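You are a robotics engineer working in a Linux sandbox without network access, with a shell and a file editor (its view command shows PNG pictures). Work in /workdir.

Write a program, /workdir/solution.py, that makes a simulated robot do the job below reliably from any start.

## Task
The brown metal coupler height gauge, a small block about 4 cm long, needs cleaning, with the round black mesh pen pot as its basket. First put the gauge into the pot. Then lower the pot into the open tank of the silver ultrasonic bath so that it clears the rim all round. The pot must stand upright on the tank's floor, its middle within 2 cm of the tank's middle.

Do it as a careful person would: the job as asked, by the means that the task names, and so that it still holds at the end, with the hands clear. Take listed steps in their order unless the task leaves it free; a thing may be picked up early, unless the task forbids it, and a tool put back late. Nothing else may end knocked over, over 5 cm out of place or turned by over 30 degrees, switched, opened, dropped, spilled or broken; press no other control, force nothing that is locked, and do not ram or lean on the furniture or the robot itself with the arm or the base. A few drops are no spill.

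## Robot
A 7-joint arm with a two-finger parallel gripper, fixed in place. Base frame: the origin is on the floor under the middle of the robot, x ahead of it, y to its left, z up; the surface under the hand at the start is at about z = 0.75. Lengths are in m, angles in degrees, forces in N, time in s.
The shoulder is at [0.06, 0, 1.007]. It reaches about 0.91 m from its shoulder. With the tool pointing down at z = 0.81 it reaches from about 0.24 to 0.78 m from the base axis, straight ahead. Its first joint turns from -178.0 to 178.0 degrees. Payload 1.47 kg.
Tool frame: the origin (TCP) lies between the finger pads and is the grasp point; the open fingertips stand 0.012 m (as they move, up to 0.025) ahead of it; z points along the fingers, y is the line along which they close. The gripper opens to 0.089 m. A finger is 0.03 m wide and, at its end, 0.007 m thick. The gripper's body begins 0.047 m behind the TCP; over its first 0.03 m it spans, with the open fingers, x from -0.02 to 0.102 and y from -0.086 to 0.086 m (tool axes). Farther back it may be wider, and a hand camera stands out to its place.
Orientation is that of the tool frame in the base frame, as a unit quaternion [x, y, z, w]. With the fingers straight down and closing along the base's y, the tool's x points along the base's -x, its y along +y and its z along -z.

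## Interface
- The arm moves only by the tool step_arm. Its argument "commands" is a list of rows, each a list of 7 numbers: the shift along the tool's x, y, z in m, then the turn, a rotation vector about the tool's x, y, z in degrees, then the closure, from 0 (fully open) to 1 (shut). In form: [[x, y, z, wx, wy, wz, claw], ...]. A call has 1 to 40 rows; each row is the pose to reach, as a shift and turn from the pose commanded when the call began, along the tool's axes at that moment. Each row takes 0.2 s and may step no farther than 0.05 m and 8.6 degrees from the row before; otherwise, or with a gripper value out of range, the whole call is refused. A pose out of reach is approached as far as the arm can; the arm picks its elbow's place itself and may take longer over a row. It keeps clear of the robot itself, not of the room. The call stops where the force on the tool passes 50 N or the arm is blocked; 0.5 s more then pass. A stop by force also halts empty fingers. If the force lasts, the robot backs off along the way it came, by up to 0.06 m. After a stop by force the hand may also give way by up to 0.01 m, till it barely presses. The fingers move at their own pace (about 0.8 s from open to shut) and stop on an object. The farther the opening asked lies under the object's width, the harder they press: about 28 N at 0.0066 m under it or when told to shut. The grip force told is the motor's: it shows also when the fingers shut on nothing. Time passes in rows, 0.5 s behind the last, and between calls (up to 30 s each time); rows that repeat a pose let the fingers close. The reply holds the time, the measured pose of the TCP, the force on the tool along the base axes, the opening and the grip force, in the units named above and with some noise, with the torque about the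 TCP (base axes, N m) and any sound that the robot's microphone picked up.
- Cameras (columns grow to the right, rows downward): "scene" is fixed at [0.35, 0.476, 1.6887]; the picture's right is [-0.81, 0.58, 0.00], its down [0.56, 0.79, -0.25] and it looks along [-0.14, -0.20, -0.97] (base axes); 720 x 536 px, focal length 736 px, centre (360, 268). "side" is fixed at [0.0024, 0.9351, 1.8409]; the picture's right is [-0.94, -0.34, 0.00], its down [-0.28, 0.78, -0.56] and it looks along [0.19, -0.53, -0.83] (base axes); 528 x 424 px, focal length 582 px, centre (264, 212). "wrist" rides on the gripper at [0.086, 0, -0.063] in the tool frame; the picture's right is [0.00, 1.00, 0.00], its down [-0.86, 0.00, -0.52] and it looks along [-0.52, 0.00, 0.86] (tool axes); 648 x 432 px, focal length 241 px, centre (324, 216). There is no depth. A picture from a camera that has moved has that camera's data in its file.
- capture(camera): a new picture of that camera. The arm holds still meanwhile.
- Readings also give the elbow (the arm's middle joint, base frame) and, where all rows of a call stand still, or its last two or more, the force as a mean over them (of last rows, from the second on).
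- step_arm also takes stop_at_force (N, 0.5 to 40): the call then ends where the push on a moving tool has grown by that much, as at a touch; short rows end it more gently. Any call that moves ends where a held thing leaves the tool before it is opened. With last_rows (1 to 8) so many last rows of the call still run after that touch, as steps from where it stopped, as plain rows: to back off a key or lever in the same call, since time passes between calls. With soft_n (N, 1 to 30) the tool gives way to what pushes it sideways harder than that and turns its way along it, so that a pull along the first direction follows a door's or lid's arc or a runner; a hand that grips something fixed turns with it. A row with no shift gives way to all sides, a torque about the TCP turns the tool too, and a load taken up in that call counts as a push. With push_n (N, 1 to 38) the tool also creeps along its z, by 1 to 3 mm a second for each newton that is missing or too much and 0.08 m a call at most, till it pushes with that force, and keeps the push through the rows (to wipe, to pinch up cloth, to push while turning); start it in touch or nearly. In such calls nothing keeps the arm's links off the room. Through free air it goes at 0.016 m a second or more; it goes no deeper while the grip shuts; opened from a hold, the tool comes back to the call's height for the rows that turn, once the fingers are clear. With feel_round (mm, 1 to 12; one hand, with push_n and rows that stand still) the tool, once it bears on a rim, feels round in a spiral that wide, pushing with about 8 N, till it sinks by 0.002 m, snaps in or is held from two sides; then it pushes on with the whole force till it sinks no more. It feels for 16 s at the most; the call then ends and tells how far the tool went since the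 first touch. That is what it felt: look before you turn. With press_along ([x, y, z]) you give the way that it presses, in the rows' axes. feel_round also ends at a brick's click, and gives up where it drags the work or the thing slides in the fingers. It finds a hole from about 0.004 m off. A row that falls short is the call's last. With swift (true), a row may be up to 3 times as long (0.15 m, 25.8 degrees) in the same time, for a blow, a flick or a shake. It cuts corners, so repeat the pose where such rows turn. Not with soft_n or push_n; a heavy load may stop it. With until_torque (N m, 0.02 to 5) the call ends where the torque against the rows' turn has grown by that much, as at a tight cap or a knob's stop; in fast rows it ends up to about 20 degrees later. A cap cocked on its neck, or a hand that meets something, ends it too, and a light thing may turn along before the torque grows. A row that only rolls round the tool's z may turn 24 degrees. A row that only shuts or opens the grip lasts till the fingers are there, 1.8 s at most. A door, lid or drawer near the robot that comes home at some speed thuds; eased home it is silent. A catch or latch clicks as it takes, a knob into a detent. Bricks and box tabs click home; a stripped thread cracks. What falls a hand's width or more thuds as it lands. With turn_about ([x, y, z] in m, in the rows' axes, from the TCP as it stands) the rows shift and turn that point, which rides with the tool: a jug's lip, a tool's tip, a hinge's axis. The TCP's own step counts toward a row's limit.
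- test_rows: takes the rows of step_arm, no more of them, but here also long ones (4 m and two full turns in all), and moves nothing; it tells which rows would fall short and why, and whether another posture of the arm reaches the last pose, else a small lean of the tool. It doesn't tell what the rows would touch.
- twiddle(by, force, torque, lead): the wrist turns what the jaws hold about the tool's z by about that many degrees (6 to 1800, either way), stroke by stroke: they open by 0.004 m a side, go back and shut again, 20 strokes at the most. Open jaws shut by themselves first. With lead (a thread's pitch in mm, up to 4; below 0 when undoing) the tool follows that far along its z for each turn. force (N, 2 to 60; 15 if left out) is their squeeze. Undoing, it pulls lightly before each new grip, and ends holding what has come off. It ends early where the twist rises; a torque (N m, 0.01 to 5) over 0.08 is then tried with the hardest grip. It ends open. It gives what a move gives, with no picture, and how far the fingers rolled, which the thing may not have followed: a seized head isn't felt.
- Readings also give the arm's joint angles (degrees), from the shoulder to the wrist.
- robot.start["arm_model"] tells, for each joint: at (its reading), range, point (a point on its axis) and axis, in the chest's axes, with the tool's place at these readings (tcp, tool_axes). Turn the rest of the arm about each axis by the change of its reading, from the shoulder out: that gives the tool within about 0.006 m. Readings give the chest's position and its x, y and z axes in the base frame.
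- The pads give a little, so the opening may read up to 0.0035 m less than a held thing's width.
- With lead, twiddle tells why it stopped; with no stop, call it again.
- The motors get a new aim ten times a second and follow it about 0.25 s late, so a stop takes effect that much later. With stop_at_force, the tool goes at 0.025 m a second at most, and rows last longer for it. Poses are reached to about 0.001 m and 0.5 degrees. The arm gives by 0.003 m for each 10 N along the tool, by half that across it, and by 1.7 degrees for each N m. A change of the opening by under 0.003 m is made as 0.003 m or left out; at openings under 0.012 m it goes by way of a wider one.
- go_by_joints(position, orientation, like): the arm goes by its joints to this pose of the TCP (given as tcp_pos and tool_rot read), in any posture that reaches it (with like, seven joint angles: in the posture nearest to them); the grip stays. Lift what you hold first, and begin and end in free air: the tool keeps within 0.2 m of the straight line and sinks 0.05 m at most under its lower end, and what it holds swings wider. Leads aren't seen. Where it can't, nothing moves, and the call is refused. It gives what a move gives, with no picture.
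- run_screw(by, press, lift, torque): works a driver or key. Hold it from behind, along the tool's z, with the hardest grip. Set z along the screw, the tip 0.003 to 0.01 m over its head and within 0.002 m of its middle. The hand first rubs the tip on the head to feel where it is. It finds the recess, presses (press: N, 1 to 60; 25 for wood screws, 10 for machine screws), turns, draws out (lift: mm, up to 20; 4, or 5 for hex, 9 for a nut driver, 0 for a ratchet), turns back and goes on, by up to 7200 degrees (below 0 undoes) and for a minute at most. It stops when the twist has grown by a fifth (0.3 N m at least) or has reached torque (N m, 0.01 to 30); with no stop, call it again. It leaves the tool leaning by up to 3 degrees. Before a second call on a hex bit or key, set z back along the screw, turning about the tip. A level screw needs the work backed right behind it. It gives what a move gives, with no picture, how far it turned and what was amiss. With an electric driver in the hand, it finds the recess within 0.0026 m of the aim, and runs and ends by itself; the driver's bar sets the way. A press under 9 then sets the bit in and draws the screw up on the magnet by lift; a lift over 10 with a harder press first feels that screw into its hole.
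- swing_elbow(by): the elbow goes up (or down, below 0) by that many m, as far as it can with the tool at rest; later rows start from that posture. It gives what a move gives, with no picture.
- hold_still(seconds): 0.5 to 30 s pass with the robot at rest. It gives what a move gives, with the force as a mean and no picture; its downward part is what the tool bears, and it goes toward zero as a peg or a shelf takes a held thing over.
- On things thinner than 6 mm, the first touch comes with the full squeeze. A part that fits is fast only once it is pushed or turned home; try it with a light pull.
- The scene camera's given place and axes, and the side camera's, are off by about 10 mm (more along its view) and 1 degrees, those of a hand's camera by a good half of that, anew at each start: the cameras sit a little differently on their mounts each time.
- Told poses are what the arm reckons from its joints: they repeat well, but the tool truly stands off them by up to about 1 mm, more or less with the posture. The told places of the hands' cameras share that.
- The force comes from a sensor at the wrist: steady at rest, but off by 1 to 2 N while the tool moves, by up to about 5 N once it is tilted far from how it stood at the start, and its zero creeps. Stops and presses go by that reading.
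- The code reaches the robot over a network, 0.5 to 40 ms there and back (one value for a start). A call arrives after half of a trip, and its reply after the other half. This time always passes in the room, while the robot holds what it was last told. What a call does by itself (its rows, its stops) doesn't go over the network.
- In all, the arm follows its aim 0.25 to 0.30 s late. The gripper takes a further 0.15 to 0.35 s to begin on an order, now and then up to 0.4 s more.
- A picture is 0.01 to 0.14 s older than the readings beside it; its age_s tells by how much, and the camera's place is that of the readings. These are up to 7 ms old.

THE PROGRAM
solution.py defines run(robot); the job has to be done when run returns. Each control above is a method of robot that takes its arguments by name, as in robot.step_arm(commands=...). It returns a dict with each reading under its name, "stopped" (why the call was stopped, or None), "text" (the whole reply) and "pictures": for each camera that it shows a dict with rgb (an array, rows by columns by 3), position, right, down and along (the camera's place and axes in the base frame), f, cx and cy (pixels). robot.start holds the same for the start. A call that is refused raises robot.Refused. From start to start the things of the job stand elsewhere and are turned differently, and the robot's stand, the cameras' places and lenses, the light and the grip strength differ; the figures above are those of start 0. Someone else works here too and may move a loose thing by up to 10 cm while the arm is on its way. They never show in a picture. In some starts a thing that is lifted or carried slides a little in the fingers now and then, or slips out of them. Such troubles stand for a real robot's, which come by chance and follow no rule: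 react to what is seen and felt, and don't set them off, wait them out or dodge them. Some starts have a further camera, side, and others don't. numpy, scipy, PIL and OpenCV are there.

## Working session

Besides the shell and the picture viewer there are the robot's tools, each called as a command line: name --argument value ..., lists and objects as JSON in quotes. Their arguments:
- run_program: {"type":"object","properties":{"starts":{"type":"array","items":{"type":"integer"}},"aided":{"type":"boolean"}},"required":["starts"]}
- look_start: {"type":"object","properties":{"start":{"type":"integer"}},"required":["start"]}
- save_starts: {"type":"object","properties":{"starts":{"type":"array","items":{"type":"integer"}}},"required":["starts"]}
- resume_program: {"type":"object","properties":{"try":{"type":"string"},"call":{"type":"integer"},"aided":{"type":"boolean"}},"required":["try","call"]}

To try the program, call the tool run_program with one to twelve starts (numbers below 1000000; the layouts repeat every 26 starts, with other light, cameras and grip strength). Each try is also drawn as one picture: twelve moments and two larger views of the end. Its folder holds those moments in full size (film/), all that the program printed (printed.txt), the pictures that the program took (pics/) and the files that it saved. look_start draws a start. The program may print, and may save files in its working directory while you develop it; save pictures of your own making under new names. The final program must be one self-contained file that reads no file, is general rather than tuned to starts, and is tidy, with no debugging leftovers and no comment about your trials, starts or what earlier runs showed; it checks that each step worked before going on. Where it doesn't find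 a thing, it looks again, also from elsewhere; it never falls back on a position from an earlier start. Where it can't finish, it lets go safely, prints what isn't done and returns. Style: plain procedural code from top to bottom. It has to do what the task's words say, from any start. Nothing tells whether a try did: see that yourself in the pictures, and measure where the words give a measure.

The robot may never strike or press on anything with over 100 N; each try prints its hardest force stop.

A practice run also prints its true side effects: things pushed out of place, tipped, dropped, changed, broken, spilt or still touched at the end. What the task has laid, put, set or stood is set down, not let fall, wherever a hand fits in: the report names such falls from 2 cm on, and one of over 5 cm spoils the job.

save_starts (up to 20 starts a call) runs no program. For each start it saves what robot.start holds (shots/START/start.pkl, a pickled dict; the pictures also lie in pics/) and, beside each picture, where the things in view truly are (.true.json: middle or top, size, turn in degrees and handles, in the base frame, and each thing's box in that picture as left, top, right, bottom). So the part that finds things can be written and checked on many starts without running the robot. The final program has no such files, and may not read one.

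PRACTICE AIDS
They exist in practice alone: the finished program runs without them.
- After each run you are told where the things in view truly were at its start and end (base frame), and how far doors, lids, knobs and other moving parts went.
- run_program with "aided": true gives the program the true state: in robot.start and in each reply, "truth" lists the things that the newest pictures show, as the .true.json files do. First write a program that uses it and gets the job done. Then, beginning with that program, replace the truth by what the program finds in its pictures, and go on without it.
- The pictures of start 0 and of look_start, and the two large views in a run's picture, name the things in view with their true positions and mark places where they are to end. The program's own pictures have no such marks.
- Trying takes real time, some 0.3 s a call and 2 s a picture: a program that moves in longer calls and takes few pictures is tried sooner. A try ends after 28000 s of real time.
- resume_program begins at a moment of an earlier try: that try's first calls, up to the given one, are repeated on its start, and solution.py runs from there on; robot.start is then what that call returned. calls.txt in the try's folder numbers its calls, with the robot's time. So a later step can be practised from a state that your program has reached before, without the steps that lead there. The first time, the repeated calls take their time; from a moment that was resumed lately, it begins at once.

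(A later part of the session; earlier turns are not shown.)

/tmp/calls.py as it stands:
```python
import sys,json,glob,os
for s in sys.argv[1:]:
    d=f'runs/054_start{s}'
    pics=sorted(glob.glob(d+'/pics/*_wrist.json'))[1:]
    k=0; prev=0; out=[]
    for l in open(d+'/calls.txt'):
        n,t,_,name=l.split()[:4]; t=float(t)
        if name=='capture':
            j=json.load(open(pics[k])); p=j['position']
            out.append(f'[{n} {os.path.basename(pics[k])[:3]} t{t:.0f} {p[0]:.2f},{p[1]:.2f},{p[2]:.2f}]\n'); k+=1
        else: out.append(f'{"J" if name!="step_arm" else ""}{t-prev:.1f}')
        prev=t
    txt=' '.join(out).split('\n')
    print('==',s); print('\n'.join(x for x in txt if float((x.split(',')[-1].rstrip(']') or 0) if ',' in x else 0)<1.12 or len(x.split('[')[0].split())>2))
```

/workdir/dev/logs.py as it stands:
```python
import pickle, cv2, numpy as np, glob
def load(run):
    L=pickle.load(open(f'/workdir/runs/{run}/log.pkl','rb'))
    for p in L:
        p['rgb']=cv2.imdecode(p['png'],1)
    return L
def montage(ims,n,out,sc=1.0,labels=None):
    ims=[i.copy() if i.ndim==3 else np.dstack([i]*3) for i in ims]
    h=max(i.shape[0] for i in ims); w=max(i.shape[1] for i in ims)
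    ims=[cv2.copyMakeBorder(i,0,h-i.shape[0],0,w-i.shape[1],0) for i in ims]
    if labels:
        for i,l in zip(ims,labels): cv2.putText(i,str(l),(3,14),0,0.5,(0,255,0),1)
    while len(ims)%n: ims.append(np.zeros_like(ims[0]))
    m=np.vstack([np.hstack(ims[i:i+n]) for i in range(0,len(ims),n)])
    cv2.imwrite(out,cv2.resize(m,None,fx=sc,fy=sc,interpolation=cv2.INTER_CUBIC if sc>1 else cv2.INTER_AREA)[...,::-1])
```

run_program --starts '[112,113,114,115,116,117,118,119,120,121,122,123]' --aided false

```text
start 112: the program ran to its end; ended at 108 s after 51 calls; force stops 0; side effects: none; picture: runs/062_start112/film.png
truly, at the start (base frame, m): brown height gauge middle [0.3, 0.672, 0.756], turned 115.0 degrees; pen pot middle [0.288, 0.405, 0.799], turned -142.0 degrees; bath top [0.447, 0.465, 0.81], turned -90.0 degrees; ultrasonic bath power button middle [0.357, 0.37, 0.776], slid to -0.0 (shut 0.0, open 0.002); ultrasonic bath middle [0.447, 0.465, 0.84], turned -90.0 degrees
truly, at the end (base frame, m): brown height gauge middle [0.448, 0.462, 0.82], turned 174.0 degrees; pen pot middle [0.445, 0.466, 0.859], turned -135.0 degrees; bath top [0.447, 0.465, 0.81], turned -90.0 degrees; ultrasonic bath middle [0.447, 0.465, 0.84], turned -90.0 degrees; ultrasonic bath timer knob middle [0.351, 0.431, 0.782], turned to 0.0 degrees (shut 0.0, open 270.0); ultrasonic bath plug middle [0.627, 0.59, 0.86], turned -90.0 degrees; wash bottle middle [0.479, 0.655, 0.855], turned 180.0 degrees; ultrasonic bath cord middle [0.589, 0.584, 0.774]; throttle plug middle [0.627, 0.7, 0.86], turned -90.0 degrees; flat wagon middle [0.16, 0.42, 0.772], turned -90.0 degrees; goods van middle [0.16, 0.57, 0.787], turned -90.0 degrees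; throttle cord middle [0.425, 0.741, 0.761]
truly, parts that move: ultrasonic bath power button slides from 0 (shut) to 2 (open) mm: -0 at the start, -0 to -0 on the way, -0 at the end; ultrasonic bath timer knob turns from 0 (shut) to 270 (open) degrees: 0 at the start, 0 to 0 on the way, 0 at the end; label printer power button slides from 0 (shut) to 2 (open) mm: -0 at the start, -0 to -0 on the way, -0 at the end; throttle power key slides from 0 (shut) to 2 (open) mm: -0 at the start, -0 to -0 on the way, -0 at the end; direction slider slides from 0 (shut) to 18 (open) mm: 18 at the start, 18 to 18 on the way, 18 at the end; speed knob turns from 0 (shut) to 270 (open) degrees: 0 at the start, 0 to 0 on the way, 0 at the end; goods van axle turns from 0 (shut) to 360 (open) degrees: -0 at the start, -0 to -0 on the way, -0 at the end; goods van axle turns from 0 (shut) to 360 (open) degrees: -0 at the start, -0 to -0 on the way, -0 at the end
Done: the gauge is in the pot, and the pot stands in the middle of the tank.

start 113: the program ran to its end; ended at 106 s after 49 calls; force stops 0; side effects: none; picture: runs/062_start113/film.png
truly, at the start (base frame, m): brown height gauge middle [0.246, 0.559, 0.756], turned -98.0 degrees; pen pot middle [0.291, 0.475, 0.799], turned 79.0 degrees; bath top [0.447, 0.515, 0.81], turned -90.0 degrees; ultrasonic bath middle [0.447, 0.515, 0.84], turned -90.0 degrees; ultrasonic bath power button middle [0.357, 0.42, 0.776], slid to -0.0 (shut 0.0, open 0.002); ultrasonic bath timer knob middle [0.351, 0.481, 0.782], turned to 0.0 degrees (shut 0.0, open 270.0); flat wagon middle [0.16, 0.47, 0.772], turned -90.0 degrees; ultrasonic bath plug middle [0.627, 0.64, 0.86], turned -90.0 degrees
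truly, at the end (base frame, m): brown height gauge middle [0.44, 0.516, 0.82], turned 2.0 degrees; pen pot middle [0.445, 0.516, 0.859], turned 79.0 degrees; bath top [0.447, 0.515, 0.81], turned -90.0 degrees; ultrasonic bath middle [0.447, 0.515, 0.84], turned -90.0 degrees; ultrasonic bath timer knob middle [0.351, 0.481, 0.782], turned to 0.0 degrees (shut 0.0, open 270.0); ultrasonic bath power button middle [0.357, 0.42, 0.776], slid to -0.0 (shut 0.0, open 0.002); ultrasonic bath plug middle [0.627, 0.64, 0.86], turned -90.0 degrees; wash bottle middle [0.479, 0.705, 0.855], turned 180.0 degrees; ultrasonic bath cord middle [0.589, 0.634, 0.774]; throttle plug middle [0.627, 0.75, 0.86], turned -90.0 degrees; flat wagon middle [0.16, 0.47, 0.772], turned -90.0 degrees; goods van middle [0.16, 0.62, 0.787], turned -90.0 degrees; throttle cord middle [0.425, 0.791, 0.761]
truly, parts that move: ultrasonic bath power button slides from 0 (shut) to 2 (open) mm: -0 at the start, -0 to -0 on the way, -0 at the end; ultrasonic bath timer knob turns from 0 (shut) to 270 (open) degrees: 0 at the start, 0 to 0 on the way, 0 at the end; throttle power key slides from 0 (shut) to 2 (open) mm: -0 at the start, -0 to -0 on the way, -0 at the end; label printer power button slides from 0 (shut) to 2 (open) mm: -0 at the start, -0 to -0 on the way, -0 at the end; direction slider slides from 0 (shut) to 18 (open) mm: 18 at the start, 18 to 18 on the way, 18 at the end
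Done: the gauge is in the pot, and the pot stands in the middle of the tank.

start 114: the program ran to its end; ended at 153 s after 75 calls; force stops 0; side effects: none; picture: runs/062_start114/film.png
truly, at the start (base frame, m): brown height gauge middle [0.366, 0.595, 0.756], turned 10.0 degrees; pen pot middle [0.244, 0.298, 0.799], turned -99.0 degrees; bath top [0.453, 0.385, 0.81], turned -112.0 degrees; flat wagon middle [0.16, 0.37, 0.772], turned -90.0 degrees; wheelset middle [0.084, 0.415, 0.768], turned -59.0 degrees; goods van middle [0.16, 0.52, 0.787], turned -90.0 degrees; wheelset middle [0.094, 0.474, 0.768], turned -102.0 degrees; wheelset middle [0.086, 0.492, 0.768], turned -86.0 degrees; ultrasonic bath power button middle [0.334, 0.33, 0.776], slid to -0.0 (shut 0.0, open 0.002); ultrasonic bath timer knob middle [0.351, 0.389, 0.782], turned to 0.0 degrees (shut 0.0, open 270.0)
truly, at the end (base frame, m): brown height gauge middle [0.452, 0.387, 0.82], turned 56.0 degrees; pen pot middle [0.454, 0.386, 0.859], turned -97.0 degrees; bath top [0.453, 0.385, 0.81], turned -112.0 degrees; ultrasonic bath middle [0.453, 0.385, 0.84], turned -112.0 degrees; ultrasonic bath timer knob middle [0.351, 0.389, 0.782], turned to 0.0 degrees (shut 0.0, open 270.0); ultrasonic bath power button middle [0.334, 0.33, 0.776], slid to -0.0 (shut 0.0, open 0.002); ultrasonic bath plug middle [0.627, 0.54, 0.86], turned -90.0 degrees; ultrasonic bath cord middle [0.605, 0.494, 0.778]; wash bottle middle [0.479, 0.605, 0.855], turned 180.0 degrees; throttle plug middle [0.627, 0.65, 0.86], turned -90.0 degrees; flat wagon middle [0.16, 0.37, 0.772], turned -90.0 degrees; goods van middle [0.16, 0.52, 0.787], turned -90.0 degrees; throttle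 cord middle [0.425, 0.691, 0.761]
truly, parts that move: ultrasonic bath power button slides from 0 (shut) to 2 (open) mm: -0 at the start, -0 to -0 on the way, -0 at the end; ultrasonic bath timer knob turns from 0 (shut) to 270 (open) degrees: 0 at the start, 0 to 0 on the way, 0 at the end; throttle power key slides from 0 (shut) to 2 (open) mm: -0 at the start, -0 to -0 on the way, -0 at the end; direction slider slides from 0 (shut) to 18 (open) mm: 18 at the start, 18 to 18 on the way, 18 at the end; label printer power button slides from 0 (shut) to 2 (open) mm: -0 at the start, -0 to -0 on the way, -0 at the end; speed knob turns from 0 (shut) to 270 (open) degrees: 0 at the start, 0 to 0 on the way, 0 at the end; flat wagon axle turns from 0 (shut) to 360 (open) degrees: -0 at the start, -0 to -0 on the way, -0 at the end; open wagon axle turns from 0 (shut) to 360 (open) degrees: -0 at the start, -0 to -0 on the way, -0 at the end
Done: the gauge is in the pot, and the pot stands in the middle of the tank.

start 115: the program ran to its end; ended at 160 s after 78 calls; force stops 0; side effects: none; picture: runs/062_start115/film.png
truly, at the start (base frame, m): brown height gauge middle [0.242, 0.633, 0.756], turned -4.0 degrees; pen pot middle [0.254, 0.555, 0.799], turned -164.0 degrees; bath top [0.472, 0.406, 0.81], turned -102.0 degrees; ultrasonic bath middle [0.472, 0.406, 0.84], turned -102.0 degrees; ultrasonic bath timer knob middle [0.37, 0.393, 0.782], turned to 0.0 degrees (shut 0.0, open 270.0); ultrasonic bath power button middle [0.364, 0.332, 0.776], slid to -0.0 (shut 0.0, open 0.002); flat wagon middle [0.16, 0.42, 0.772], turned -90.0 degrees; wash bottle middle [0.479, 0.655, 0.855], turned 180.0 degrees; ultrasonic bath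 plug middle [0.627, 0.59, 0.86], turned -90.0 degrees; goods van middle [0.16, 0.57, 0.787], turned -90.0 degrees
truly, at the end (base frame, m): brown height gauge middle [0.464, 0.413, 0.82], turned -44.0 degrees; pen pot middle [0.471, 0.407, 0.859], turned -167.0 degrees; bath top [0.472, 0.406, 0.81], turned -102.0 degrees; ultrasonic bath middle [0.472, 0.406, 0.84], turned -102.0 degrees; ultrasonic bath timer knob middle [0.37, 0.393, 0.782], turned to 0.0 degrees (shut 0.0, open 270.0); ultrasonic bath power button middle [0.364, 0.332, 0.776], slid to -0.0 (shut 0.0, open 0.002); ultrasonic bath plug middle [0.627, 0.59, 0.86], turned -90.0 degrees; ultrasonic bath cord middle [0.607, 0.539, 0.779]; wash bottle middle [0.479, 0.655, 0.855], turned 180.0 degrees; throttle plug middle [0.627, 0.7, 0.86], turned -90.0 degrees; flat wagon middle [0.16, 0.42, 0.772], turned -90.0 degrees
truly, parts that move: ultrasonic bath timer knob turns from 0 (shut) to 270 (open) degrees: 0 at the start, 0 to 0 on the way, 0 at the end; ultrasonic bath power button slides from 0 (shut) to 2 (open) mm: -0 at the start, -0 to -0 on the way, -0 at the end; label printer power button slides from 0 (shut) to 2 (open) mm: -0 at the start, -0 to -0 on the way, -0 at the end; throttle power key slides from 0 (shut) to 2 (open) mm: -0 at the start, -0 to -0 on the way, -0 at the end; direction slider slides from 0 (shut) to 18 (open) mm: 18 at the start, 18 to 18 on the way, 18 at the end; speed knob turns from 0 (shut) to 270 (open) degrees: 0 at the start, 0 to 0 on the way, 0 at the end; open wagon axle turns from 0 (shut) to 360 (open) degrees: -0 at the start, -0 to -0 on the way, -0 at the end; flat wagon axle turns from 0 (shut) to 360 (open) degrees: -0 at the start, -0 to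 -0 on the way, -0 at the end
Done: the gauge is in the pot, and the pot stands in the middle of the tank.

start 116: the program ran to its end; ended at 166 s after 77 calls; force stops 0; side effects: none; picture: runs/062_start116/film.png
truly, at the start (base frame, m): brown height gauge middle [0.398, 0.669, 0.756], turned 148.0 degrees; pen pot middle [0.34, 0.396, 0.799], turned 169.0 degrees; bath top [0.497, 0.465, 0.81], turned -90.0 degrees; flat wagon middle [0.21, 0.42, 0.772], turned -90.0 degrees; wheelset middle [0.134, 0.465, 0.768], turned -59.0 degrees; wheelset middle [0.144, 0.524, 0.768], turned -102.0 degrees; goods van middle [0.21, 0.57, 0.787], turned -90.0 degrees; wheelset middle [0.136, 0.542, 0.768], turned -86.0 degrees; ultrasonic bath timer knob middle [0.401, 0.431, 0.782], turned to 0.0 degrees (shut 0.0, open 270.0); ultrasonic bath power button middle [0.407, 0.37, 0.776], slid to -0.0 (shut 0.0, open 0.002); track rubber middle [-0.08, 0.46, 0.76], turned -75.0 degrees; open wagon middle [0.06, 0.68, 0.785], turned -90.0 degrees; ultrasonic bath middle [0.497, 0.465, 0.84], turned -90.0 degrees
truly, at the end (base frame, m): brown height gauge middle [0.49, 0.474, 0.82], turned 177.0 degrees; pen pot middle [0.494, 0.466, 0.859], turned 167.0 degrees; bath top [0.497, 0.465, 0.81], turned -90.0 degrees; ultrasonic bath middle [0.497, 0.465, 0.84], turned -90.0 degrees; ultrasonic bath timer knob middle [0.401, 0.431, 0.782], turned to 0.0 degrees (shut 0.0, open 270.0); ultrasonic bath power button middle [0.407, 0.37, 0.776], slid to -0.0 (shut 0.0, open 0.002); ultrasonic bath plug middle [0.677, 0.59, 0.86], turned -90.0 degrees; wash bottle middle [0.529, 0.655, 0.855], turned 180.0 degrees; ultrasonic bath cord middle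 [0.639, 0.584, 0.774]; throttle plug middle [0.677, 0.7, 0.86], turned -90.0 degrees; flat wagon middle [0.21, 0.42, 0.772], turned -90.0 degrees; goods van middle [0.21, 0.57, 0.787], turned -90.0 degrees; throttle cord middle [0.475, 0.741, 0.761]
truly, parts that move: ultrasonic bath timer knob turns from 0 (shut) to 270 (open) degrees: 0 at the start, 0 to 0 on the way, 0 at the end; ultrasonic bath power button slides from 0 (shut) to 2 (open) mm: -0 at the start, -0 to -0 on the way, -0 at the end; throttle power key slides from 0 (shut) to 2 (open) mm: -0 at the start, -0 to -0 on the way, -0 at the end; direction slider slides from 0 (shut) to 18 (open) mm: 18 at the start, 18 to 18 on the way, 18 at the end; label printer power button slides from 0 (shut) to 2 (open) mm: -0 at the start, -0 to -0 on the way, -0 at the end
Done: the gauge is in the pot, and the pot stands in the middle of the tank.

start 117: the program ran to its end; ended at 104 s after 49 calls; force stops 0; side effects: none; picture: runs/062_start117/film.png
truly, at the start (base frame, m): brown height gauge middle [0.248, 0.553, 0.756], turned -109.0 degrees; pen pot middle [0.255, 0.371, 0.799], turned -7.0 degrees; bath top [0.447, 0.465, 0.81], turned -90.0 degrees; flat wagon middle [0.16, 0.42, 0.772], turned -90.0 degrees; goods van middle [0.16, 0.57, 0.787], turned -90.0 degrees; ultrasonic bath timer knob middle [0.351, 0.431, 0.782], turned to 0.0 degrees (shut 0.0, open 270.0); wheelset middle [0.084, 0.465, 0.768], turned -59.0 degrees; ultrasonic bath power button middle [0.357, 0.37, 0.776], slid to -0.0 (shut 0.0, open 0.002); ultrasonic bath middle [0.447, 0.465, 0.84], turned -90.0 degrees; wheelset middle [0.094, 0.524, 0.768], turned -102.0 degrees; wheelset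 middle [0.086, 0.542, 0.768], turned -86.0 degrees
truly, at the end (base frame, m): brown height gauge middle [0.449, 0.466, 0.82], turned -112.0 degrees; pen pot middle [0.448, 0.464, 0.859], turned -6.0 degrees; bath top [0.447, 0.465, 0.81], turned -90.0 degrees; ultrasonic bath middle [0.447, 0.465, 0.84], turned -90.0 degrees; ultrasonic bath timer knob middle [0.351, 0.431, 0.782], turned to 0.0 degrees (shut 0.0, open 270.0); ultrasonic bath power button middle [0.357, 0.37, 0.776], slid to -0.0 (shut 0.0, open 0.002); ultrasonic bath plug middle [0.627, 0.59, 0.86], turned -90.0 degrees; wash bottle middle [0.479, 0.655, 0.855], turned 180.0 degrees; ultrasonic bath cord middle [0.589, 0.584, 0.774]; flat wagon middle [0.16, 0.42, 0.772], turned -90.0 degrees; goods van middle [0.16, 0.57, 0.787], turned -90.0 degrees; throttle cord middle [0.425, 0.741, 0.761]
truly, parts that move: ultrasonic bath timer knob turns from 0 (shut) to 270 (open) degrees: 0 at the start, 0 to 0 on the way, 0 at the end; ultrasonic bath power button slides from 0 (shut) to 2 (open) mm: -0 at the start, -0 to -0 on the way, -0 at the end; label printer power button slides from 0 (shut) to 2 (open) mm: -0 at the start, -0 to -0 on the way, -0 at the end; throttle power key slides from 0 (shut) to 2 (open) mm: -0 at the start, -0 to -0 on the way, -0 at the end; direction slider slides from 0 (shut) to 18 (open) mm: 18 at the start, 18 to 18 on the way, 18 at the end; open wagon axle turns from 0 (shut) to 360 (open) degrees: -0 at the start, -0 to -0 on the way, -0 at the end
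Done: the gauge is in the pot, and the pot stands in the middle of the tank.

start 118: the program ran to its end; ended at 153 s after 73 calls; force stops 0; side effects: none; picture: runs/062_start118/film.png
truly, at the start (base frame, m): brown height gauge middle [0.265, 0.559, 0.756], turned 114.0 degrees; pen pot middle [0.253, 0.376, 0.799], turned -168.0 degrees; bath top [0.447, 0.465, 0.81], turned -90.0 degrees; wheelset middle [0.084, 0.465, 0.768], turned -59.0 degrees; wheelset middle [0.094, 0.524, 0.768], turned -102.0 degrees; wheelset middle [0.086, 0.542, 0.768], turned -86.0 degrees; goods van middle [0.16, 0.57, 0.787], turned -90.0 degrees; flat wagon middle [0.16, 0.42, 0.772], turned -90.0 degrees; track rubber middle [-0.13, 0.46, 0.76], turned -75.0 degrees; open wagon middle [0.01, 0.68, 0.785], turned -90.0 degrees; direction slider middle [0.101, 0.76, 0.815], slid to 0.018 (shut 0.0, open 0.018)
truly, at the end (base frame, m): brown height gauge middle [0.45, 0.473, 0.82], turned 67.0 degrees; pen pot middle [0.447, 0.464, 0.859], turned -167.0 degrees; bath top [0.447, 0.465, 0.81], turned -90.0 degrees; ultrasonic bath middle [0.447, 0.465, 0.84], turned -90.0 degrees; ultrasonic bath timer knob middle [0.351, 0.431, 0.782], turned to 0.0 degrees (shut 0.0, open 270.0); ultrasonic bath power button middle [0.357, 0.37, 0.776], slid to -0.0 (shut 0.0, open 0.002); ultrasonic bath plug middle [0.627, 0.59, 0.86], turned -90.0 degrees; wash bottle middle [0.479, 0.655, 0.855], turned 180.0 degrees; ultrasonic bath cord middle [0.589, 0.584, 0.774]; throttle plug middle [0.627, 0.7, 0.86], turned -90.0 degrees; flat wagon middle [0.16, 0.42, 0.772], turned -90.0 degrees; goods van middle [0.16, 0.57, 0.787], turned -90.0 degrees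; throttle cord middle [0.425, 0.741, 0.761]
truly, parts that move: direction slider slides from 0 (shut) to 18 (open) mm: 18 at the start, 18 to 18 on the way, 18 at the end; ultrasonic bath timer knob turns from 0 (shut) to 270 (open) degrees: 0 at the start, 0 to 0 on the way, 0 at the end; ultrasonic bath power button slides from 0 (shut) to 2 (open) mm: -0 at the start, -0 to -0 on the way, -0 at the end; label printer power button slides from 0 (shut) to 2 (open) mm: -0 at the start, -0 to -0 on the way, -0 at the end; throttle power key slides from 0 (shut) to 2 (open) mm: -0 at the start, -0 to -0 on the way, -0 at the end; flat wagon axle turns from 0 (shut) to 360 (open) degrees: -0 at the start, -0 to -0 on the way, -0 at the end; open wagon axle turns from 0 (shut) to 360 (open) degrees: -0 at the start, -0 to -0 on the way, -0 at the end; goods van axle turns from 0 (shut) to 360 (open) degrees: -0 at the start, -0 to -0 on the way, -0 at the end
Done: the gauge is in the pot, and the pot stands in the middle of the tank.

start 119: the program ran to its end; ended at 270 s after 134 calls; force stops 0; side effects: none; picture: runs/062_start119/film.png
truly, at the start (base frame, m): brown height gauge middle [0.327, 0.584, 0.756], turned -5.0 degrees; pen pot middle [0.247, 0.463, 0.799], turned 113.0 degrees; bath top [0.447, 0.465, 0.81], turned -90.0 degrees; track rubber middle [-0.13, 0.46, 0.76], turned -75.0 degrees; wheelset middle [0.084, 0.465, 0.768], turned -59.0 degrees; wheelset middle [0.094, 0.524, 0.768], turned -102.0 degrees; wheelset middle [0.086, 0.542, 0.768], turned -86.0 degrees; flat wagon middle [0.16, 0.42, 0.772], turned -90.0 degrees
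truly, at the end (base frame, m): brown height gauge middle [0.441, 0.458, 0.82], turned 36.0 degrees; pen pot middle [0.446, 0.466, 0.859], turned 106.0 degrees; bath top [0.447, 0.465, 0.81], turned -90.0 degrees; ultrasonic bath middle [0.447, 0.465, 0.84], turned -90.0 degrees; ultrasonic bath timer knob middle [0.351, 0.431, 0.782], turned to 0.0 degrees (shut 0.0, open 270.0); ultrasonic bath plug middle [0.627, 0.59, 0.86], turned -90.0 degrees; wash bottle middle [0.479, 0.655, 0.855], turned 180.0 degrees; ultrasonic bath cord middle [0.589, 0.584, 0.774]; flat wagon middle [0.16, 0.42, 0.772], turned -90.0 degrees; goods van middle [0.16, 0.57, 0.787], turned -90.0 degrees; throttle cord middle [0.424, 0.741, 0.761]
truly, parts that move: ultrasonic bath timer knob turns from 0 (shut) to 270 (open) degrees: 0 at the start, 0 to 0 on the way, 0 at the end; ultrasonic bath power button slides from 0 (shut) to 2 (open) mm: -0 at the start, -0 to -0 on the way, -0 at the end; label printer power button slides from 0 (shut) to 2 (open) mm: -0 at the start, -0 to -0 on the way, -0 at the end; throttle power key slides from 0 (shut) to 2 (open) mm: -0 at the start, -0 to -0 on the way, -0 at the end; direction slider slides from 0 (shut) to 18 (open) mm: 18 at the start, 18 to 18 on the way, 18 at the end; speed knob turns from 0 (shut) to 270 (open) degrees: 0 at the start, 0 to 0 on the way, 0 at the end; goods van axle turns from 0 (shut) to 360 (open) degrees: -0 at the start, -0 to -0 on the way, -0 at the end; flat wagon axle turns from 0 (shut) to 360 (open) degrees: -0 at the start, -0 to -0 on the way, -0 at the end
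Done: the gauge is in the pot, and the pot stands in the middle of the tank.

start 120: the program ran to its end; ended at 104 s after 50 calls; force stops 0; side effects: none; picture: runs/062_start120/film.png
truly, at the start (base frame, m): brown height gauge middle [0.32, 0.696, 0.756], turned 162.0 degrees; pen pot middle [0.273, 0.44, 0.799], turned -73.0 degrees; bath top [0.464, 0.496, 0.81], turned -100.0 degrees; ultrasonic bath power button middle [0.359, 0.418, 0.776], slid to -0.0 (shut 0.0, open 0.002); flat wagon middle [0.16, 0.47, 0.772], turned -90.0 degrees; ultrasonic bath timer knob middle [0.363, 0.479, 0.782], turned to 0.0 degrees (shut 0.0, open 270.0); ultrasonic bath middle [0.464, 0.496, 0.84], turned -100.0 degrees; wheelset middle [0.084, 0.515, 0.768], turned -59.0 degrees; goods van middle [0.16, 0.62, 0.787], turned -90.0 degrees; wheelset middle [0.094, 0.574, 0.768], turned -102.0 degrees
truly, at the end (base frame, m): brown height gauge middle [0.461, 0.496, 0.82], turned 171.0 degrees; pen pot middle [0.461, 0.496, 0.859], turned -73.0 degrees; bath top [0.464, 0.496, 0.81], turned -100.0 degrees; ultrasonic bath middle [0.464, 0.496, 0.84], turned -100.0 degrees; ultrasonic bath timer knob middle [0.363, 0.479, 0.782], turned to 0.0 degrees (shut 0.0, open 270.0); ultrasonic bath plug middle [0.627, 0.64, 0.86], turned -90.0 degrees; ultrasonic bath cord middle [0.605, 0.618, 0.774]; wash bottle middle [0.479, 0.705, 0.855], turned 180.0 degrees; throttle plug middle [0.627, 0.75, 0.86], turned -90.0 degrees; flat wagon middle [0.16, 0.47, 0.772], turned -90.0 degrees; goods van middle [0.16, 0.62, 0.787], turned -90.0 degrees; throttle cord middle [0.425, 0.791, 0.761]
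truly, parts that move: ultrasonic bath power button slides from 0 (shut) to 2 (open) mm: -0 at the start, -0 to -0 on the way, -0 at the end; ultrasonic bath timer knob turns from 0 (shut) to 270 (open) degrees: 0 at the start, 0 to 0 on the way, 0 at the end; throttle power key slides from 0 (shut) to 2 (open) mm: -0 at the start, -0 to -0 on the way, -0 at the end; label printer power button slides from 0 (shut) to 2 (open) mm: -0 at the start, -0 to -0 on the way, -0 at the end; direction slider slides from 0 (shut) to 18 (open) mm: 18 at the start, 18 to 18 on the way, 18 at the end
Done: the gauge is in the pot, and the pot stands in the middle of the tank.

start 121: the program ran to its end; ended at 108 s after 49 calls; force stops 0; side effects: none; picture: runs/062_start121/film.png
truly, at the start (base frame, m): brown height gauge middle [0.207, 0.583, 0.756], turned -7.0 degrees; pen pot middle [0.237, 0.501, 0.799], turned -155.0 degrees; bath top [0.397, 0.465, 0.81], turned -90.0 degrees; ultrasonic bath middle [0.397, 0.465, 0.84], turned -90.0 degrees; ultrasonic bath timer knob middle [0.301, 0.431, 0.782], turned to 0.0 degrees (shut 0.0, open 270.0); ultrasonic bath power button middle [0.307, 0.371, 0.776], slid to -0.0 (shut 0.0, open 0.002); wash bottle middle [0.429, 0.655, 0.855], turned 180.0 degrees; ultrasonic bath plug middle [0.577, 0.59, 0.86], turned -90.0 degrees; flat wagon middle [0.11, 0.42, 0.772], turned -90.0 degrees; goods van middle [0.11, 0.57, 0.787], turned -90.0 degrees
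truly, at the end (base frame, m): brown height gauge middle [0.412, 0.465, 0.82], turned 170.0 degrees; pen pot middle [0.396, 0.466, 0.859], turned -155.0 degrees; bath top [0.397, 0.465, 0.81], turned -90.0 degrees; ultrasonic bath middle [0.397, 0.465, 0.84], turned -90.0 degrees; ultrasonic bath timer knob middle [0.301, 0.431, 0.782], turned to 0.0 degrees (shut 0.0, open 270.0); ultrasonic bath power button middle [0.307, 0.371, 0.776], slid to -0.0 (shut 0.0, open 0.002); ultrasonic bath plug middle [0.577, 0.59, 0.86], turned -90.0 degrees; wash bottle middle [0.429, 0.655, 0.855], turned 180.0 degrees; ultrasonic bath cord middle [0.539, 0.584, 0.774]; throttle plug middle [0.577, 0.7, 0.86], turned -90.0 degrees; flat wagon middle [0.11, 0.42, 0.772], turned -90.0 degrees; goods van middle [0.11, 0.57, 0.787], turned -90.0 degrees; throttle cord middle [0.374, 0.741, 0.761]
truly, parts that move: ultrasonic bath timer knob turns from 0 (shut) to 270 (open) degrees: 0 at the start, 0 to 0 on the way, 0 at the end; ultrasonic bath power button slides from 0 (shut) to 2 (open) mm: -0 at the start, -0 to -0 on the way, -0 at the end; label printer power button slides from 0 (shut) to 2 (open) mm: -0 at the start, -0 to -0 on the way, -0 at the end; throttle power key slides from 0 (shut) to 2 (open) mm: -0 at the start, -0 to -0 on the way, -0 at the end; direction slider slides from 0 (shut) to 18 (open) mm: 18 at the start, 18 to 18 on the way, 18 at the end; flat wagon axle turns from 0 (shut) to 360 (open) degrees: -0 at the start, -0 to -0 on the way, -0 at the end
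Done: the gauge is in the pot, and the pot stands in the middle of the tank.

start 122: the program ran to its end; ended at 101 s after 49 calls; force stops 0; side effects: none; picture: runs/062_start122/film.png
truly, at the start (base frame, m): brown height gauge middle [0.221, 0.6, 0.756], turned 64.0 degrees; pen pot middle [0.245, 0.51, 0.799], turned 162.0 degrees; bath top [0.426, 0.421, 0.81], turned -93.0 degrees; ultrasonic bath middle [0.426, 0.421, 0.84], turned -93.0 degrees; ultrasonic bath power button middle [0.33, 0.332, 0.776], slid to -0.0 (shut 0.0, open 0.002); ultrasonic bath timer knob middle [0.328, 0.393, 0.782], turned to 0.0 degrees (shut 0.0, open 270.0)
truly, at the end (base frame, m): brown height gauge middle [0.431, 0.435, 0.82], turned 71.0 degrees; pen pot middle [0.425, 0.423, 0.859], turned 162.0 degrees; bath top [0.426, 0.421, 0.81], turned -93.0 degrees; ultrasonic bath middle [0.426, 0.421, 0.84], turned -93.0 degrees; ultrasonic bath timer knob middle [0.328, 0.393, 0.782], turned to 0.0 degrees (shut 0.0, open 270.0); ultrasonic bath power button middle [0.33, 0.332, 0.776], slid to -0.0 (shut 0.0, open 0.002); ultrasonic bath plug middle [0.577, 0.59, 0.86], turned -90.0 degrees; ultrasonic bath cord middle [0.556, 0.559, 0.774]; wash bottle middle [0.429, 0.655, 0.855], turned 180.0 degrees; throttle plug middle [0.577, 0.7, 0.86], turned -90.0 degrees; flat wagon middle [0.11, 0.42, 0.772], turned -90.0 degrees; goods van middle [0.11, 0.57, 0.787], turned -90.0 degrees
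truly, parts that move: ultrasonic bath power button slides from 0 (shut) to 2 (open) mm: -0 at the start, -0 to -0 on the way, -0 at the end; ultrasonic bath timer knob turns from 0 (shut) to 270 (open) degrees: 0 at the start, 0 to 0 on the way, 0 at the end; label printer power button slides from 0 (shut) to 2 (open) mm: -0 at the start, -0 to -0 on the way, -0 at the end; throttle power key slides from 0 (shut) to 2 (open) mm: -0 at the start, -0 to -0 on the way, -0 at the end; direction slider slides from 0 (shut) to 18 (open) mm: 18 at the start, 18 to 18 on the way, 18 at the end; speed knob turns from 0 (shut) to 270 (open) degrees: 0 at the start, 0 to 0 on the way, 0 at the end; open wagon axle turns from 0 (shut) to 360 (open) degrees: -0 at the start, -0 to -0 on the way, -0 at the end; goods van axle turns from 0 (shut) to 360 (open) degrees: -0 at the start, -0 to -0 on the way, -0 at the end
Done: the gauge is in the pot, and the pot stands in the middle of the tank.

start 123: the program ran to its end; ended at 1675 s after 785 calls; force stops 0; side effects: pen pot was let fall 3 cm into its place; picture: runs/062_start123/film.png
truly, at the start (base frame, m): brown height gauge middle [0.242, 0.583, 0.756], turned 88.0 degrees; pen pot middle [0.202, 0.498, 0.799], turned 113.0 degrees; bath top [0.397, 0.465, 0.81], turned -90.0 degrees; ultrasonic bath middle [0.397, 0.465, 0.84], turned -90.0 degrees; ultrasonic bath timer knob middle [0.301, 0.431, 0.782], turned to 0.0 degrees (shut 0.0, open 270.0); ultrasonic bath power button middle [0.307, 0.37, 0.776], slid to -0.0 (shut 0.0, open 0.002); flat wagon middle [0.11, 0.42, 0.772], turned -90.0 degrees; goods van middle [0.11, 0.57, 0.787], turned -90.0 degrees; wash bottle middle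 [0.429, 0.655, 0.855], turned 180.0 degrees; wheelset middle [0.034, 0.465, 0.768], turned -59.0 degrees; wheelset middle [0.044, 0.524, 0.768], turned -102.0 degrees; wheelset middle [0.036, 0.542, 0.768], turned -86.0 degrees; ultrasonic bath plug middle [0.577, 0.59, 0.86], turned -90.0 degrees; ultrasonic bath cord middle [0.539, 0.584, 0.774]
truly, at the end (base frame, m): brown height gauge middle [0.199, 0.475, 0.764], turned 121.0 degrees; pen pot middle [0.189, 0.47, 0.805], turned 93.0 degrees; bath top [0.397, 0.465, 0.81], turned -90.0 degrees; goods van middle [0.11, 0.57, 0.787], turned -90.0 degrees; flat wagon middle [0.11, 0.42, 0.772], turned -90.0 degrees; wheelset middle [0.044, 0.524, 0.768], turned -102.0 degrees; wheelset middle [0.034, 0.465, 0.768], turned -59.0 degrees; wheelset middle [0.036, 0.542, 0.768], turned -86.0 degrees; ultrasonic bath timer knob middle [0.301, 0.431, 0.782], turned to 0.0 degrees (shut 0.0, open 270.0); ultrasonic bath middle [0.397, 0.465, 0.84], turned -90.0 degrees; ultrasonic bath power button middle [0.307, 0.37, 0.776], slid to -0.0 (shut 0.0, open 0.002); direction slider middle [0.051, 0.76, 0.815], slid to 0.018 (shut 0.0, open 0.018); open wagon middle [-0.04, 0.68, 0.785], turned -90.0 degrees; throttle power key middle [0.091, 0.77, 0.81], slid to -0.0 (shut 0.0, open 0.002); wash bottle middle [0.429, 0.655, 0.855], turned 180.0 degrees; track rubber middle [-0.18, 0.46, 0.76], turned -75.0 degrees
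truly, parts that move: ultrasonic bath timer knob turns from 0 (shut) to 270 (open) degrees: 0 at the start, 0 to 0 on the way, 0 at the end; ultrasonic bath power button slides from 0 (shut) to 2 (open) mm: -0 at the start, -0 to -0 on the way, -0 at the end; label printer power button slides from 0 (shut) to 2 (open) mm: -0 at the start, -0 to -0 on the way, -0 at the end; throttle power key slides from 0 (shut) to 2 (open) mm: -0 at the start, -0 to -0 on the way, -0 at the end; direction slider slides from 0 (shut) to 18 (open) mm: 18 at the start, 18 to 18 on the way, 18 at the end; speed knob turns from 0 (shut) to 270 (open) degrees: 0 at the start, 0 to 0 on the way, 0 at the end; goods van axle turns from 0 (shut) to 360 (open) degrees: -0 at the start, -0 to -0 on the way, -0 at the end; goods van axle turns from 0 (shut) to 360 (open) degrees: -0 at the start, -0 to -0 on the way, -0 at the end
Not done: the loaded pot does not stand in the middle of the tank; too many tries failed.
```

View /workdir/runs/062_start123/film.png

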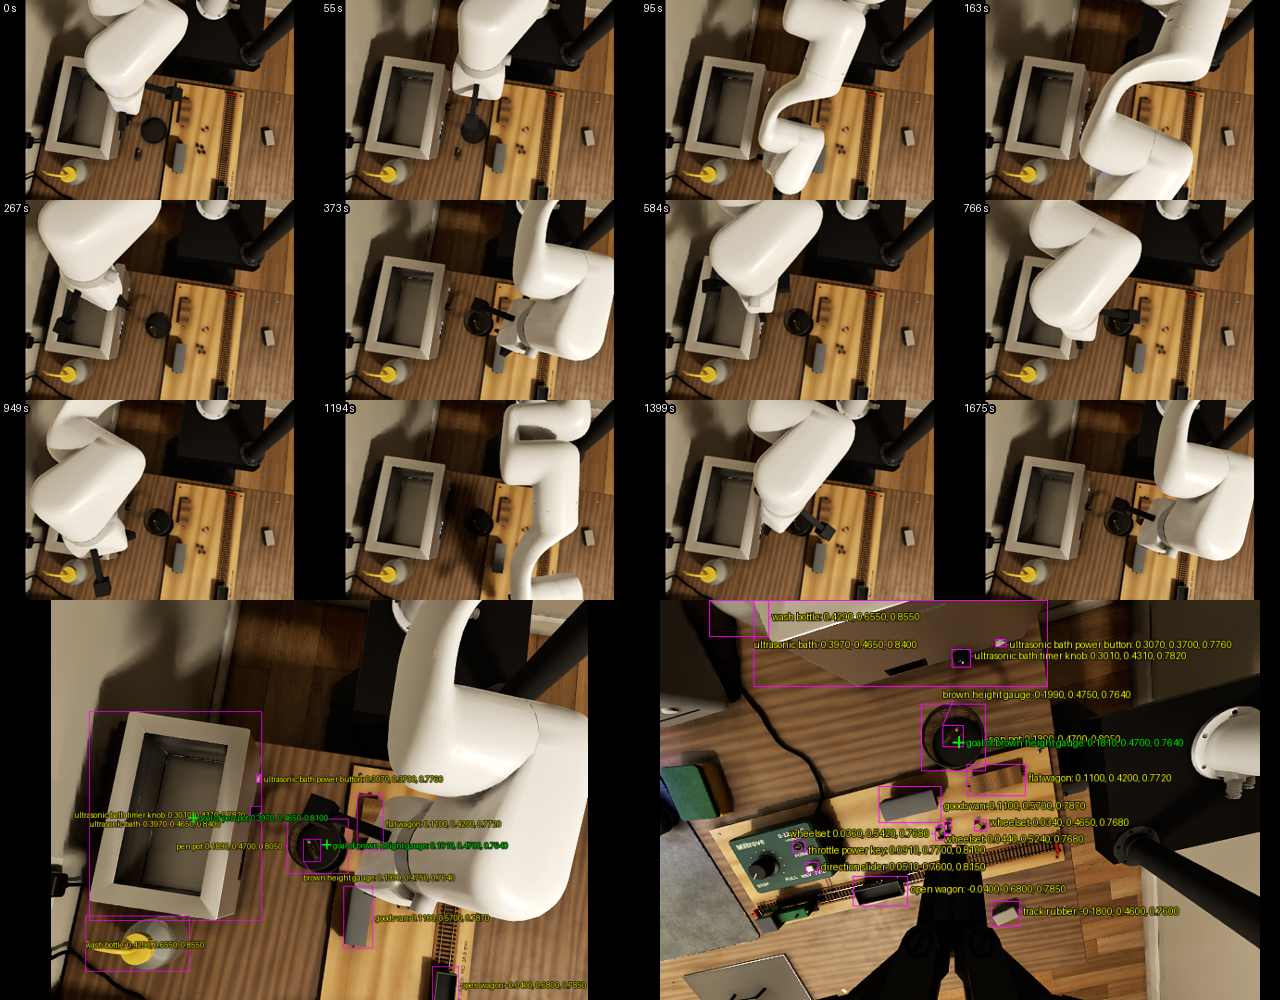

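```bash
cd /workdir && sed -i "s/d=f'runs\/054_start{s}'/d=f'runs\/{s}'/" /tmp/calls.py && python /tmp/calls.py 062_start123 | head -50; cat dev/trace.py; cat dev/lib.py; ls dev
```

```text
== 062_start123
1.0 1.5 1.0 [4 004 t4 0.17,0.42,1.16]
 11.3 [16 020 t29 0.20,0.50,1.03]
 1.5 1.0 5.3 [20 025 t37 0.23,0.68,0.94]
 4.3 [22 027 t41 0.23,0.67,0.88]
 3.3 1.5 0.9 1.3 1.4 3.3 [29 036 t53 0.20,0.50,1.03]
 2.3 1.5 4.3 [33 042 t61 0.17,0.42,1.16]
 7.6 0.9 5.5 1.1 [48 061 t90 0.22,0.67,0.94]
 4.2 [50 064 t95 0.22,0.67,0.88]
 3.3 1.7 1.5 1.2 1.3 3.2 [57 073 t107 0.20,0.50,1.03]
 2.3 1.5 4.3 [61 078 t115 0.17,0.42,1.16]
 7.6 0.9 5.6 1.3 [76 096 t145 0.24,0.52,0.98]
 4.3 [78 098 t149 0.24,0.52,0.91]
 3.2 1.6 1.4 1.9 1.1 2.2 [85 106 t160 0.20,0.50,1.03]
 2.2 2.0 5.5 5.0 [90 113 t175 0.17,0.42,1.16]
 8.4 1.0 5.7 1.4 [105 130 t206 0.21,0.68,0.95]
 4.2 [107 133 t210 0.21,0.68,0.89]
 3.3 1.5 1.5 4.4 [112 138 t221 0.17,0.58,0.96]
 4.3 1.4 1.5 2.6 [117 144 t231 0.20,0.50,1.03]
 1.5 1.9 5.2 [121 149 t239 0.12,0.50,0.96]
 4.4 1.8 1.5 1.8 1.9 2.2 1.5 1.4 [130 159 t256 0.17,0.42,1.16]
 10.5 [142 172 t281 0.19,0.48,1.03]
 1.5 1.7 5.6 3.3 [147 178 t293 0.11,0.48,0.96]
 4.2 1.9 0.9 1.7 1.7 2.1 1.6 1.3 [156 188 t308 0.17,0.42,1.16]
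 10.1 [168 201 t333 0.19,0.47,1.03]
 2.2 1.0 5.5 2.1 [173 207 t343 0.17,0.42,1.16]
 10.2 [186 221 t370 0.19,0.47,1.03]
 2.3 0.9 5.6 3.1 [191 227 t382 0.17,0.42,1.16]
 12.7 [203 240 t409 0.40,0.46,1.09]
 1.6 0.9 5.6 2.1 [208 246 t419 0.17,0.48,1.16]
 10.2 [220 259 t443 0.19,0.47,1.03]
 2.2 0.9 5.6 1.1 [225 264 t453 0.17,0.42,1.16]
 11.2 [238 278 t480 0.19,0.47,1.03]
 2.3 0.9 5.6 4.1 [243 283 t493 0.17,0.42,1.16]
 11.4 [255 296 t519 0.19,0.47,1.03]
 2.3 0.9 5.0 [259 301 t527 0.17,0.42,1.16]
 12.0 1.2 [273 316 t556 0.19,0.47,1.03]
 2.2 0.9 5.6 5.1 [278 321 t570 0.17,0.42,1.16]
 11.8 1.6 [291 335 t598 0.19,0.47,1.03]
 2.2 0.9 4.0 [295 339 t605 0.17,0.42,1.16]
 12.9 [307 352 t632 0.40,0.46,1.09]
 1.6 1.0 5.5 3.1 [312 357 t643 0.17,0.49,1.16]
 11.6 2.3 [325 371 t671 0.19,0.47,1.03]
 1.5 1.7 4.6 [329 375 t679 0.11,0.46,0.96]
 2.6 [331 377 t681 0.19,0.46,1.03]
 2.2 1.7 1.4 [335 382 t687 0.17,0.42,1.16]
 14.8 [348 395 t717 0.11,0.75,0.97]
 2.8 0.9 5.5 1.8 [353 401 t728 0.17,0.42,1.16]
 13.7 [365 413 t756 0.40,0.46,1.09]
 1.6 1.0 5.5 1.1 [370 419 t766 0.17,0.48,1.16]


# ---- development tracing (not part of the final program)
import pickle, time
LOG=[]; TR={}; TXT=open('trace.txt','w')
def say(*a): print(*a,file=TXT,flush=True)
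def fmt(x):
    if isinstance(x,np.ndarray): return str(np.round(x,3).tolist()) if x.size<8 else '[..]'
    if isinstance(x,(float,np.floating)): return '%.3f'%x
    if isinstance(x,tuple): return '('+','.join(fmt(y) for y in x)+')'
    if isinstance(x,(dict,list)): return '{..}'
    return str(x)
STACK=[]
def wrap(name):
    f=globals()[name]
    def g(*a,**k):
        STACK.append(name); r=f(*a,**k); STACK.pop()
        say('  '*len(STACK)+name,fmt(r),'| t%.0f'%state.get('t',0),fmt(state['pose']),state['opening'],'F',state.get('F'),'j',[round(state['joints'][k]) for k in (0,2,4,6)],(state['stopped'] or '')[:40])
        return r
    globals()[name]=g
for n in 'locate drag_gauge_out dragging_pose look_into_pot pot_is_still_there lower_to set_down take_gauge release_in_pot put_gauge_in_pot take_pot put_down let_go stand_pot_up find_fallen_pot refine_fallen_pot fallen_grip close_on move_pot_aside lower_pot_into_tank find_bath find_pot find_gauge find_bottle gauge_is_still_there pot_holds_gauge narrow_grip fetching_grip pot_grip release_pose free_spot travel grip'.split(): wrap(n)
_note=note
def note(r):
    _note(r); state['t']=r['time_s']; state['F']=r['grasp_force']
    for k in r:
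        if 'reach' in k: say('   SHORT',r[k])
    if r['stopped']: say('   STOP',r['stopped'][:100],fmt(state['pose']),r['ft_force'])
    if r['stopped'] and 'left' in r['stopped']: print('slip at',fmt(state['pose']),STACK[:1])
    if 'thud' in r['text']: say('   THUD')
def look():
    r=state['robot'].capture(camera='wrist')
    for t in r.get('truth') or []: TR[t['name']]=t
    p=dict(r['pictures']['wrist']); v=make_view(p); rgb=p.pop('rgb')
    p.update(tag='survey' if STACK[-1]=='locate' else STACK[-1],png=cv2.imencode('.png',rgb)[1],pose=state['pose'].copy(),opening=state['opening'],truth={k:dict(x) for k,x in TR.items()},belief={k:state[k] for k in ('bath','pot','gauge','bottle','fallen')})
    LOG.append(p); pickle.dump(LOG,open('log.pkl','wb'))
    if TR and p['tag']!='survey':
        g=TR.get('brown height gauge',{}); q=TR.get('pen pot',{}); say('      truth g',g.get('centre'),g.get('yaw'),g.get('tilt'),'p',q.get('centre'),q.get('tilt'))
    return v
import sys, time, pickle, glob, os
sys.path.insert(0,'/workdir/dev')
from logs import *
for _f in sorted(glob.glob('/workdir/dev/[a-d]_*.py')):
    exec(compile(open(_f).read(),_f,'exec'))
def toview(p):
    state.update(pose=p['pose'],opening=p['opening'])
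    v=make_view(p); v['tag']=p['tag']; v['truth']=p['truth']; v['pose']=p['pose']; v['opening']=p['opening']
    return v
def tr(v):
    T=v['truth']; b=T['bath']; t=T['pen pot']; g=T['brown height gauge']
    return np.array([*b['top'][:2],b['yaw']+90]),np.array([*t['centre'][:2],t['foot_top_z'][0]]),np.array([*g['centre'][:2],g['yaw']])
np.set_printoptions(precision=4,suppress=True,linewidth=170)
RUNS=sorted([os.path.basename(os.path.dirname(f)) for f in glob.glob('/workdir/runs/*/log.pkl')],key=lambda r:(int(r.split('start')[1]),r))
def views(run):
    L=load(run); state['mount']=np.zeros(6)
    V=[toview(p) for p in L]
    f=f'/workdir/runs/{run}/mount.npy'
    if os.path.exists(f): state['mount']=np.load(f)
    else: calibrate(V[:6]); np.save(f,state['mount'])
    return V
def ortho(v,c,half,step,z,img,yaw=0):
    a=np.arange(-half,half+1e-9,step); X,Y=np.meshgrid(a,a,indexing='ij')
    P=np.dstack([np.stack([X,Y],-1)@turn2(yaw).T+c[:2],np.full(X.shape,z)])
    return sample(img,project(v,P))
def show(o): return np.clip(255*(np.maximum(o,0)/220)**0.6,0,255).astype(np.uint8)
a_motion.py
b_camera.py
base.py
c_find.py
collect.py
d_task.py
e1.py
e2.py
e3.py
e4.py
e5.py
e6.py
fallen.pkl
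floors.pkl
full.py
lib.py
logs.py
p_drag.py
p_ends.py
p_moved.py
p_wall.py
simplan.py
simplan2.py
summ.py
t1.py
t10.py
t11.py
t12.py
t13.py
t14.py
t2.py
t3.py
t4.py
t5.py
t6.py
t7.py
t8.py
t9.py
t_b.py
t_b2.py
t_f.py
t_f2.py
t_g.py
t_h.py
t_h2.py
t_h3.py
t_k.py
t_m.py
t_m2.py
t_m3.py
t_mv.py
t_p.py
t_q.py
t_s.py
t_s2.py
t_u.py
t_u2.py
t_u3.py
t_u4.py
t_u5.py
t_u6.py
t_v.py
t_w.py
t_w2.py
t_w3.py
t_x.py
t_x10.py
t_x11.py
t_x12.py
t_x13.py
t_x14.py
t_x15.py
t_x2.py
t_x3.py
t_x4.py
t_x5.py
t_x6.py
t_x7.py
t_x8.py
t_x9.py
t_y1.py
t_y10.py
t_y11.py
t_y12.py
t_y2.py
t_y3.py
t_y4.py
t_y5.py
t_y6.py
t_y7.py
t_y8.py
t_y9.py
trace.py
```

```bash
cd /workdir && grep -H "slip at" runs/0[3-5]*/printed.txt | grep -v "^runs/0\(3[4-9]\|4[0-2]\)zz" | sed 's/runs\///; s/\/printed.txt:slip at//' | awk '{print $1,$2,$3,$4,$NF}' | column -c 200; cat dev/p_wall.py; cat build.sh
```

```text
_job=do_job
def do_job():
    # prelude: put the gauge close to the bath's wall
    locate(True); look_into_pot(); g=state['gauge']
    gap,ly={0:(0.020,0.06),1:(0.015,0.09),2:(0.024,0.0)}[int(round(g[2]))%3]
    def at(place,yaw): return pose_at_gauge(place,yaw,-55,0,WIDE_OPENING,0.002,0.008)
    pose,room=best_pose([(at(g,g[2]+o),0) for o in range(0,360,10)],WIDE_OPENING)
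    say('PRE',fmt(pose),room)
    if room>-0.007 and take_gauge(pose,WIDE_OPENING):
        b=state['bath']; to=at(b[:2]+turn2(b[2])@[-0.088-gap,ly],b[2]+180)
        if travel(raised(backed(to,0.03),0.02),GAUGE_IN_HAND,0.88):
            feel_towards(raised(to,0.001)); set_fingers(WIDE_OPENING); move(raised(backed(to,0.03),0.05),0.01)
    print('prelude gap',gap,'room',room); say('PRELUDE OVER'); state.update(gauge=None,pot=None)
    return _job()
#!/bin/sh
cd /workdir
cat dev/a_motion.py dev/b_camera.py dev/c_find.py dev/d_task.py $@ > solution.py && python -c "import ast;ast.parse(open('solution.py').read())" && wc -l solution.pybash: column: command not found
```

```bash
cd /workdir && python - <<'E'
from PIL import Image, ImageDraw
items=['172','178','201','221','188','375']
W,H=432,288
sheet=Image.new('RGB',(W*3,H*2))
for i,n in enumerate(items):
    im=Image.open(f'runs/062_start123/pics/{n}_wrist.png').convert('RGB').crop((108,70,540,358))
    ImageDraw.Draw(im).text((5,5),n,fill=(255,255,0))
    sheet.paste(im,((i%3)*W,(i//3)*H))
sheet.save('/tmp/sheet123.png')
E
```

```text
(no output)
```

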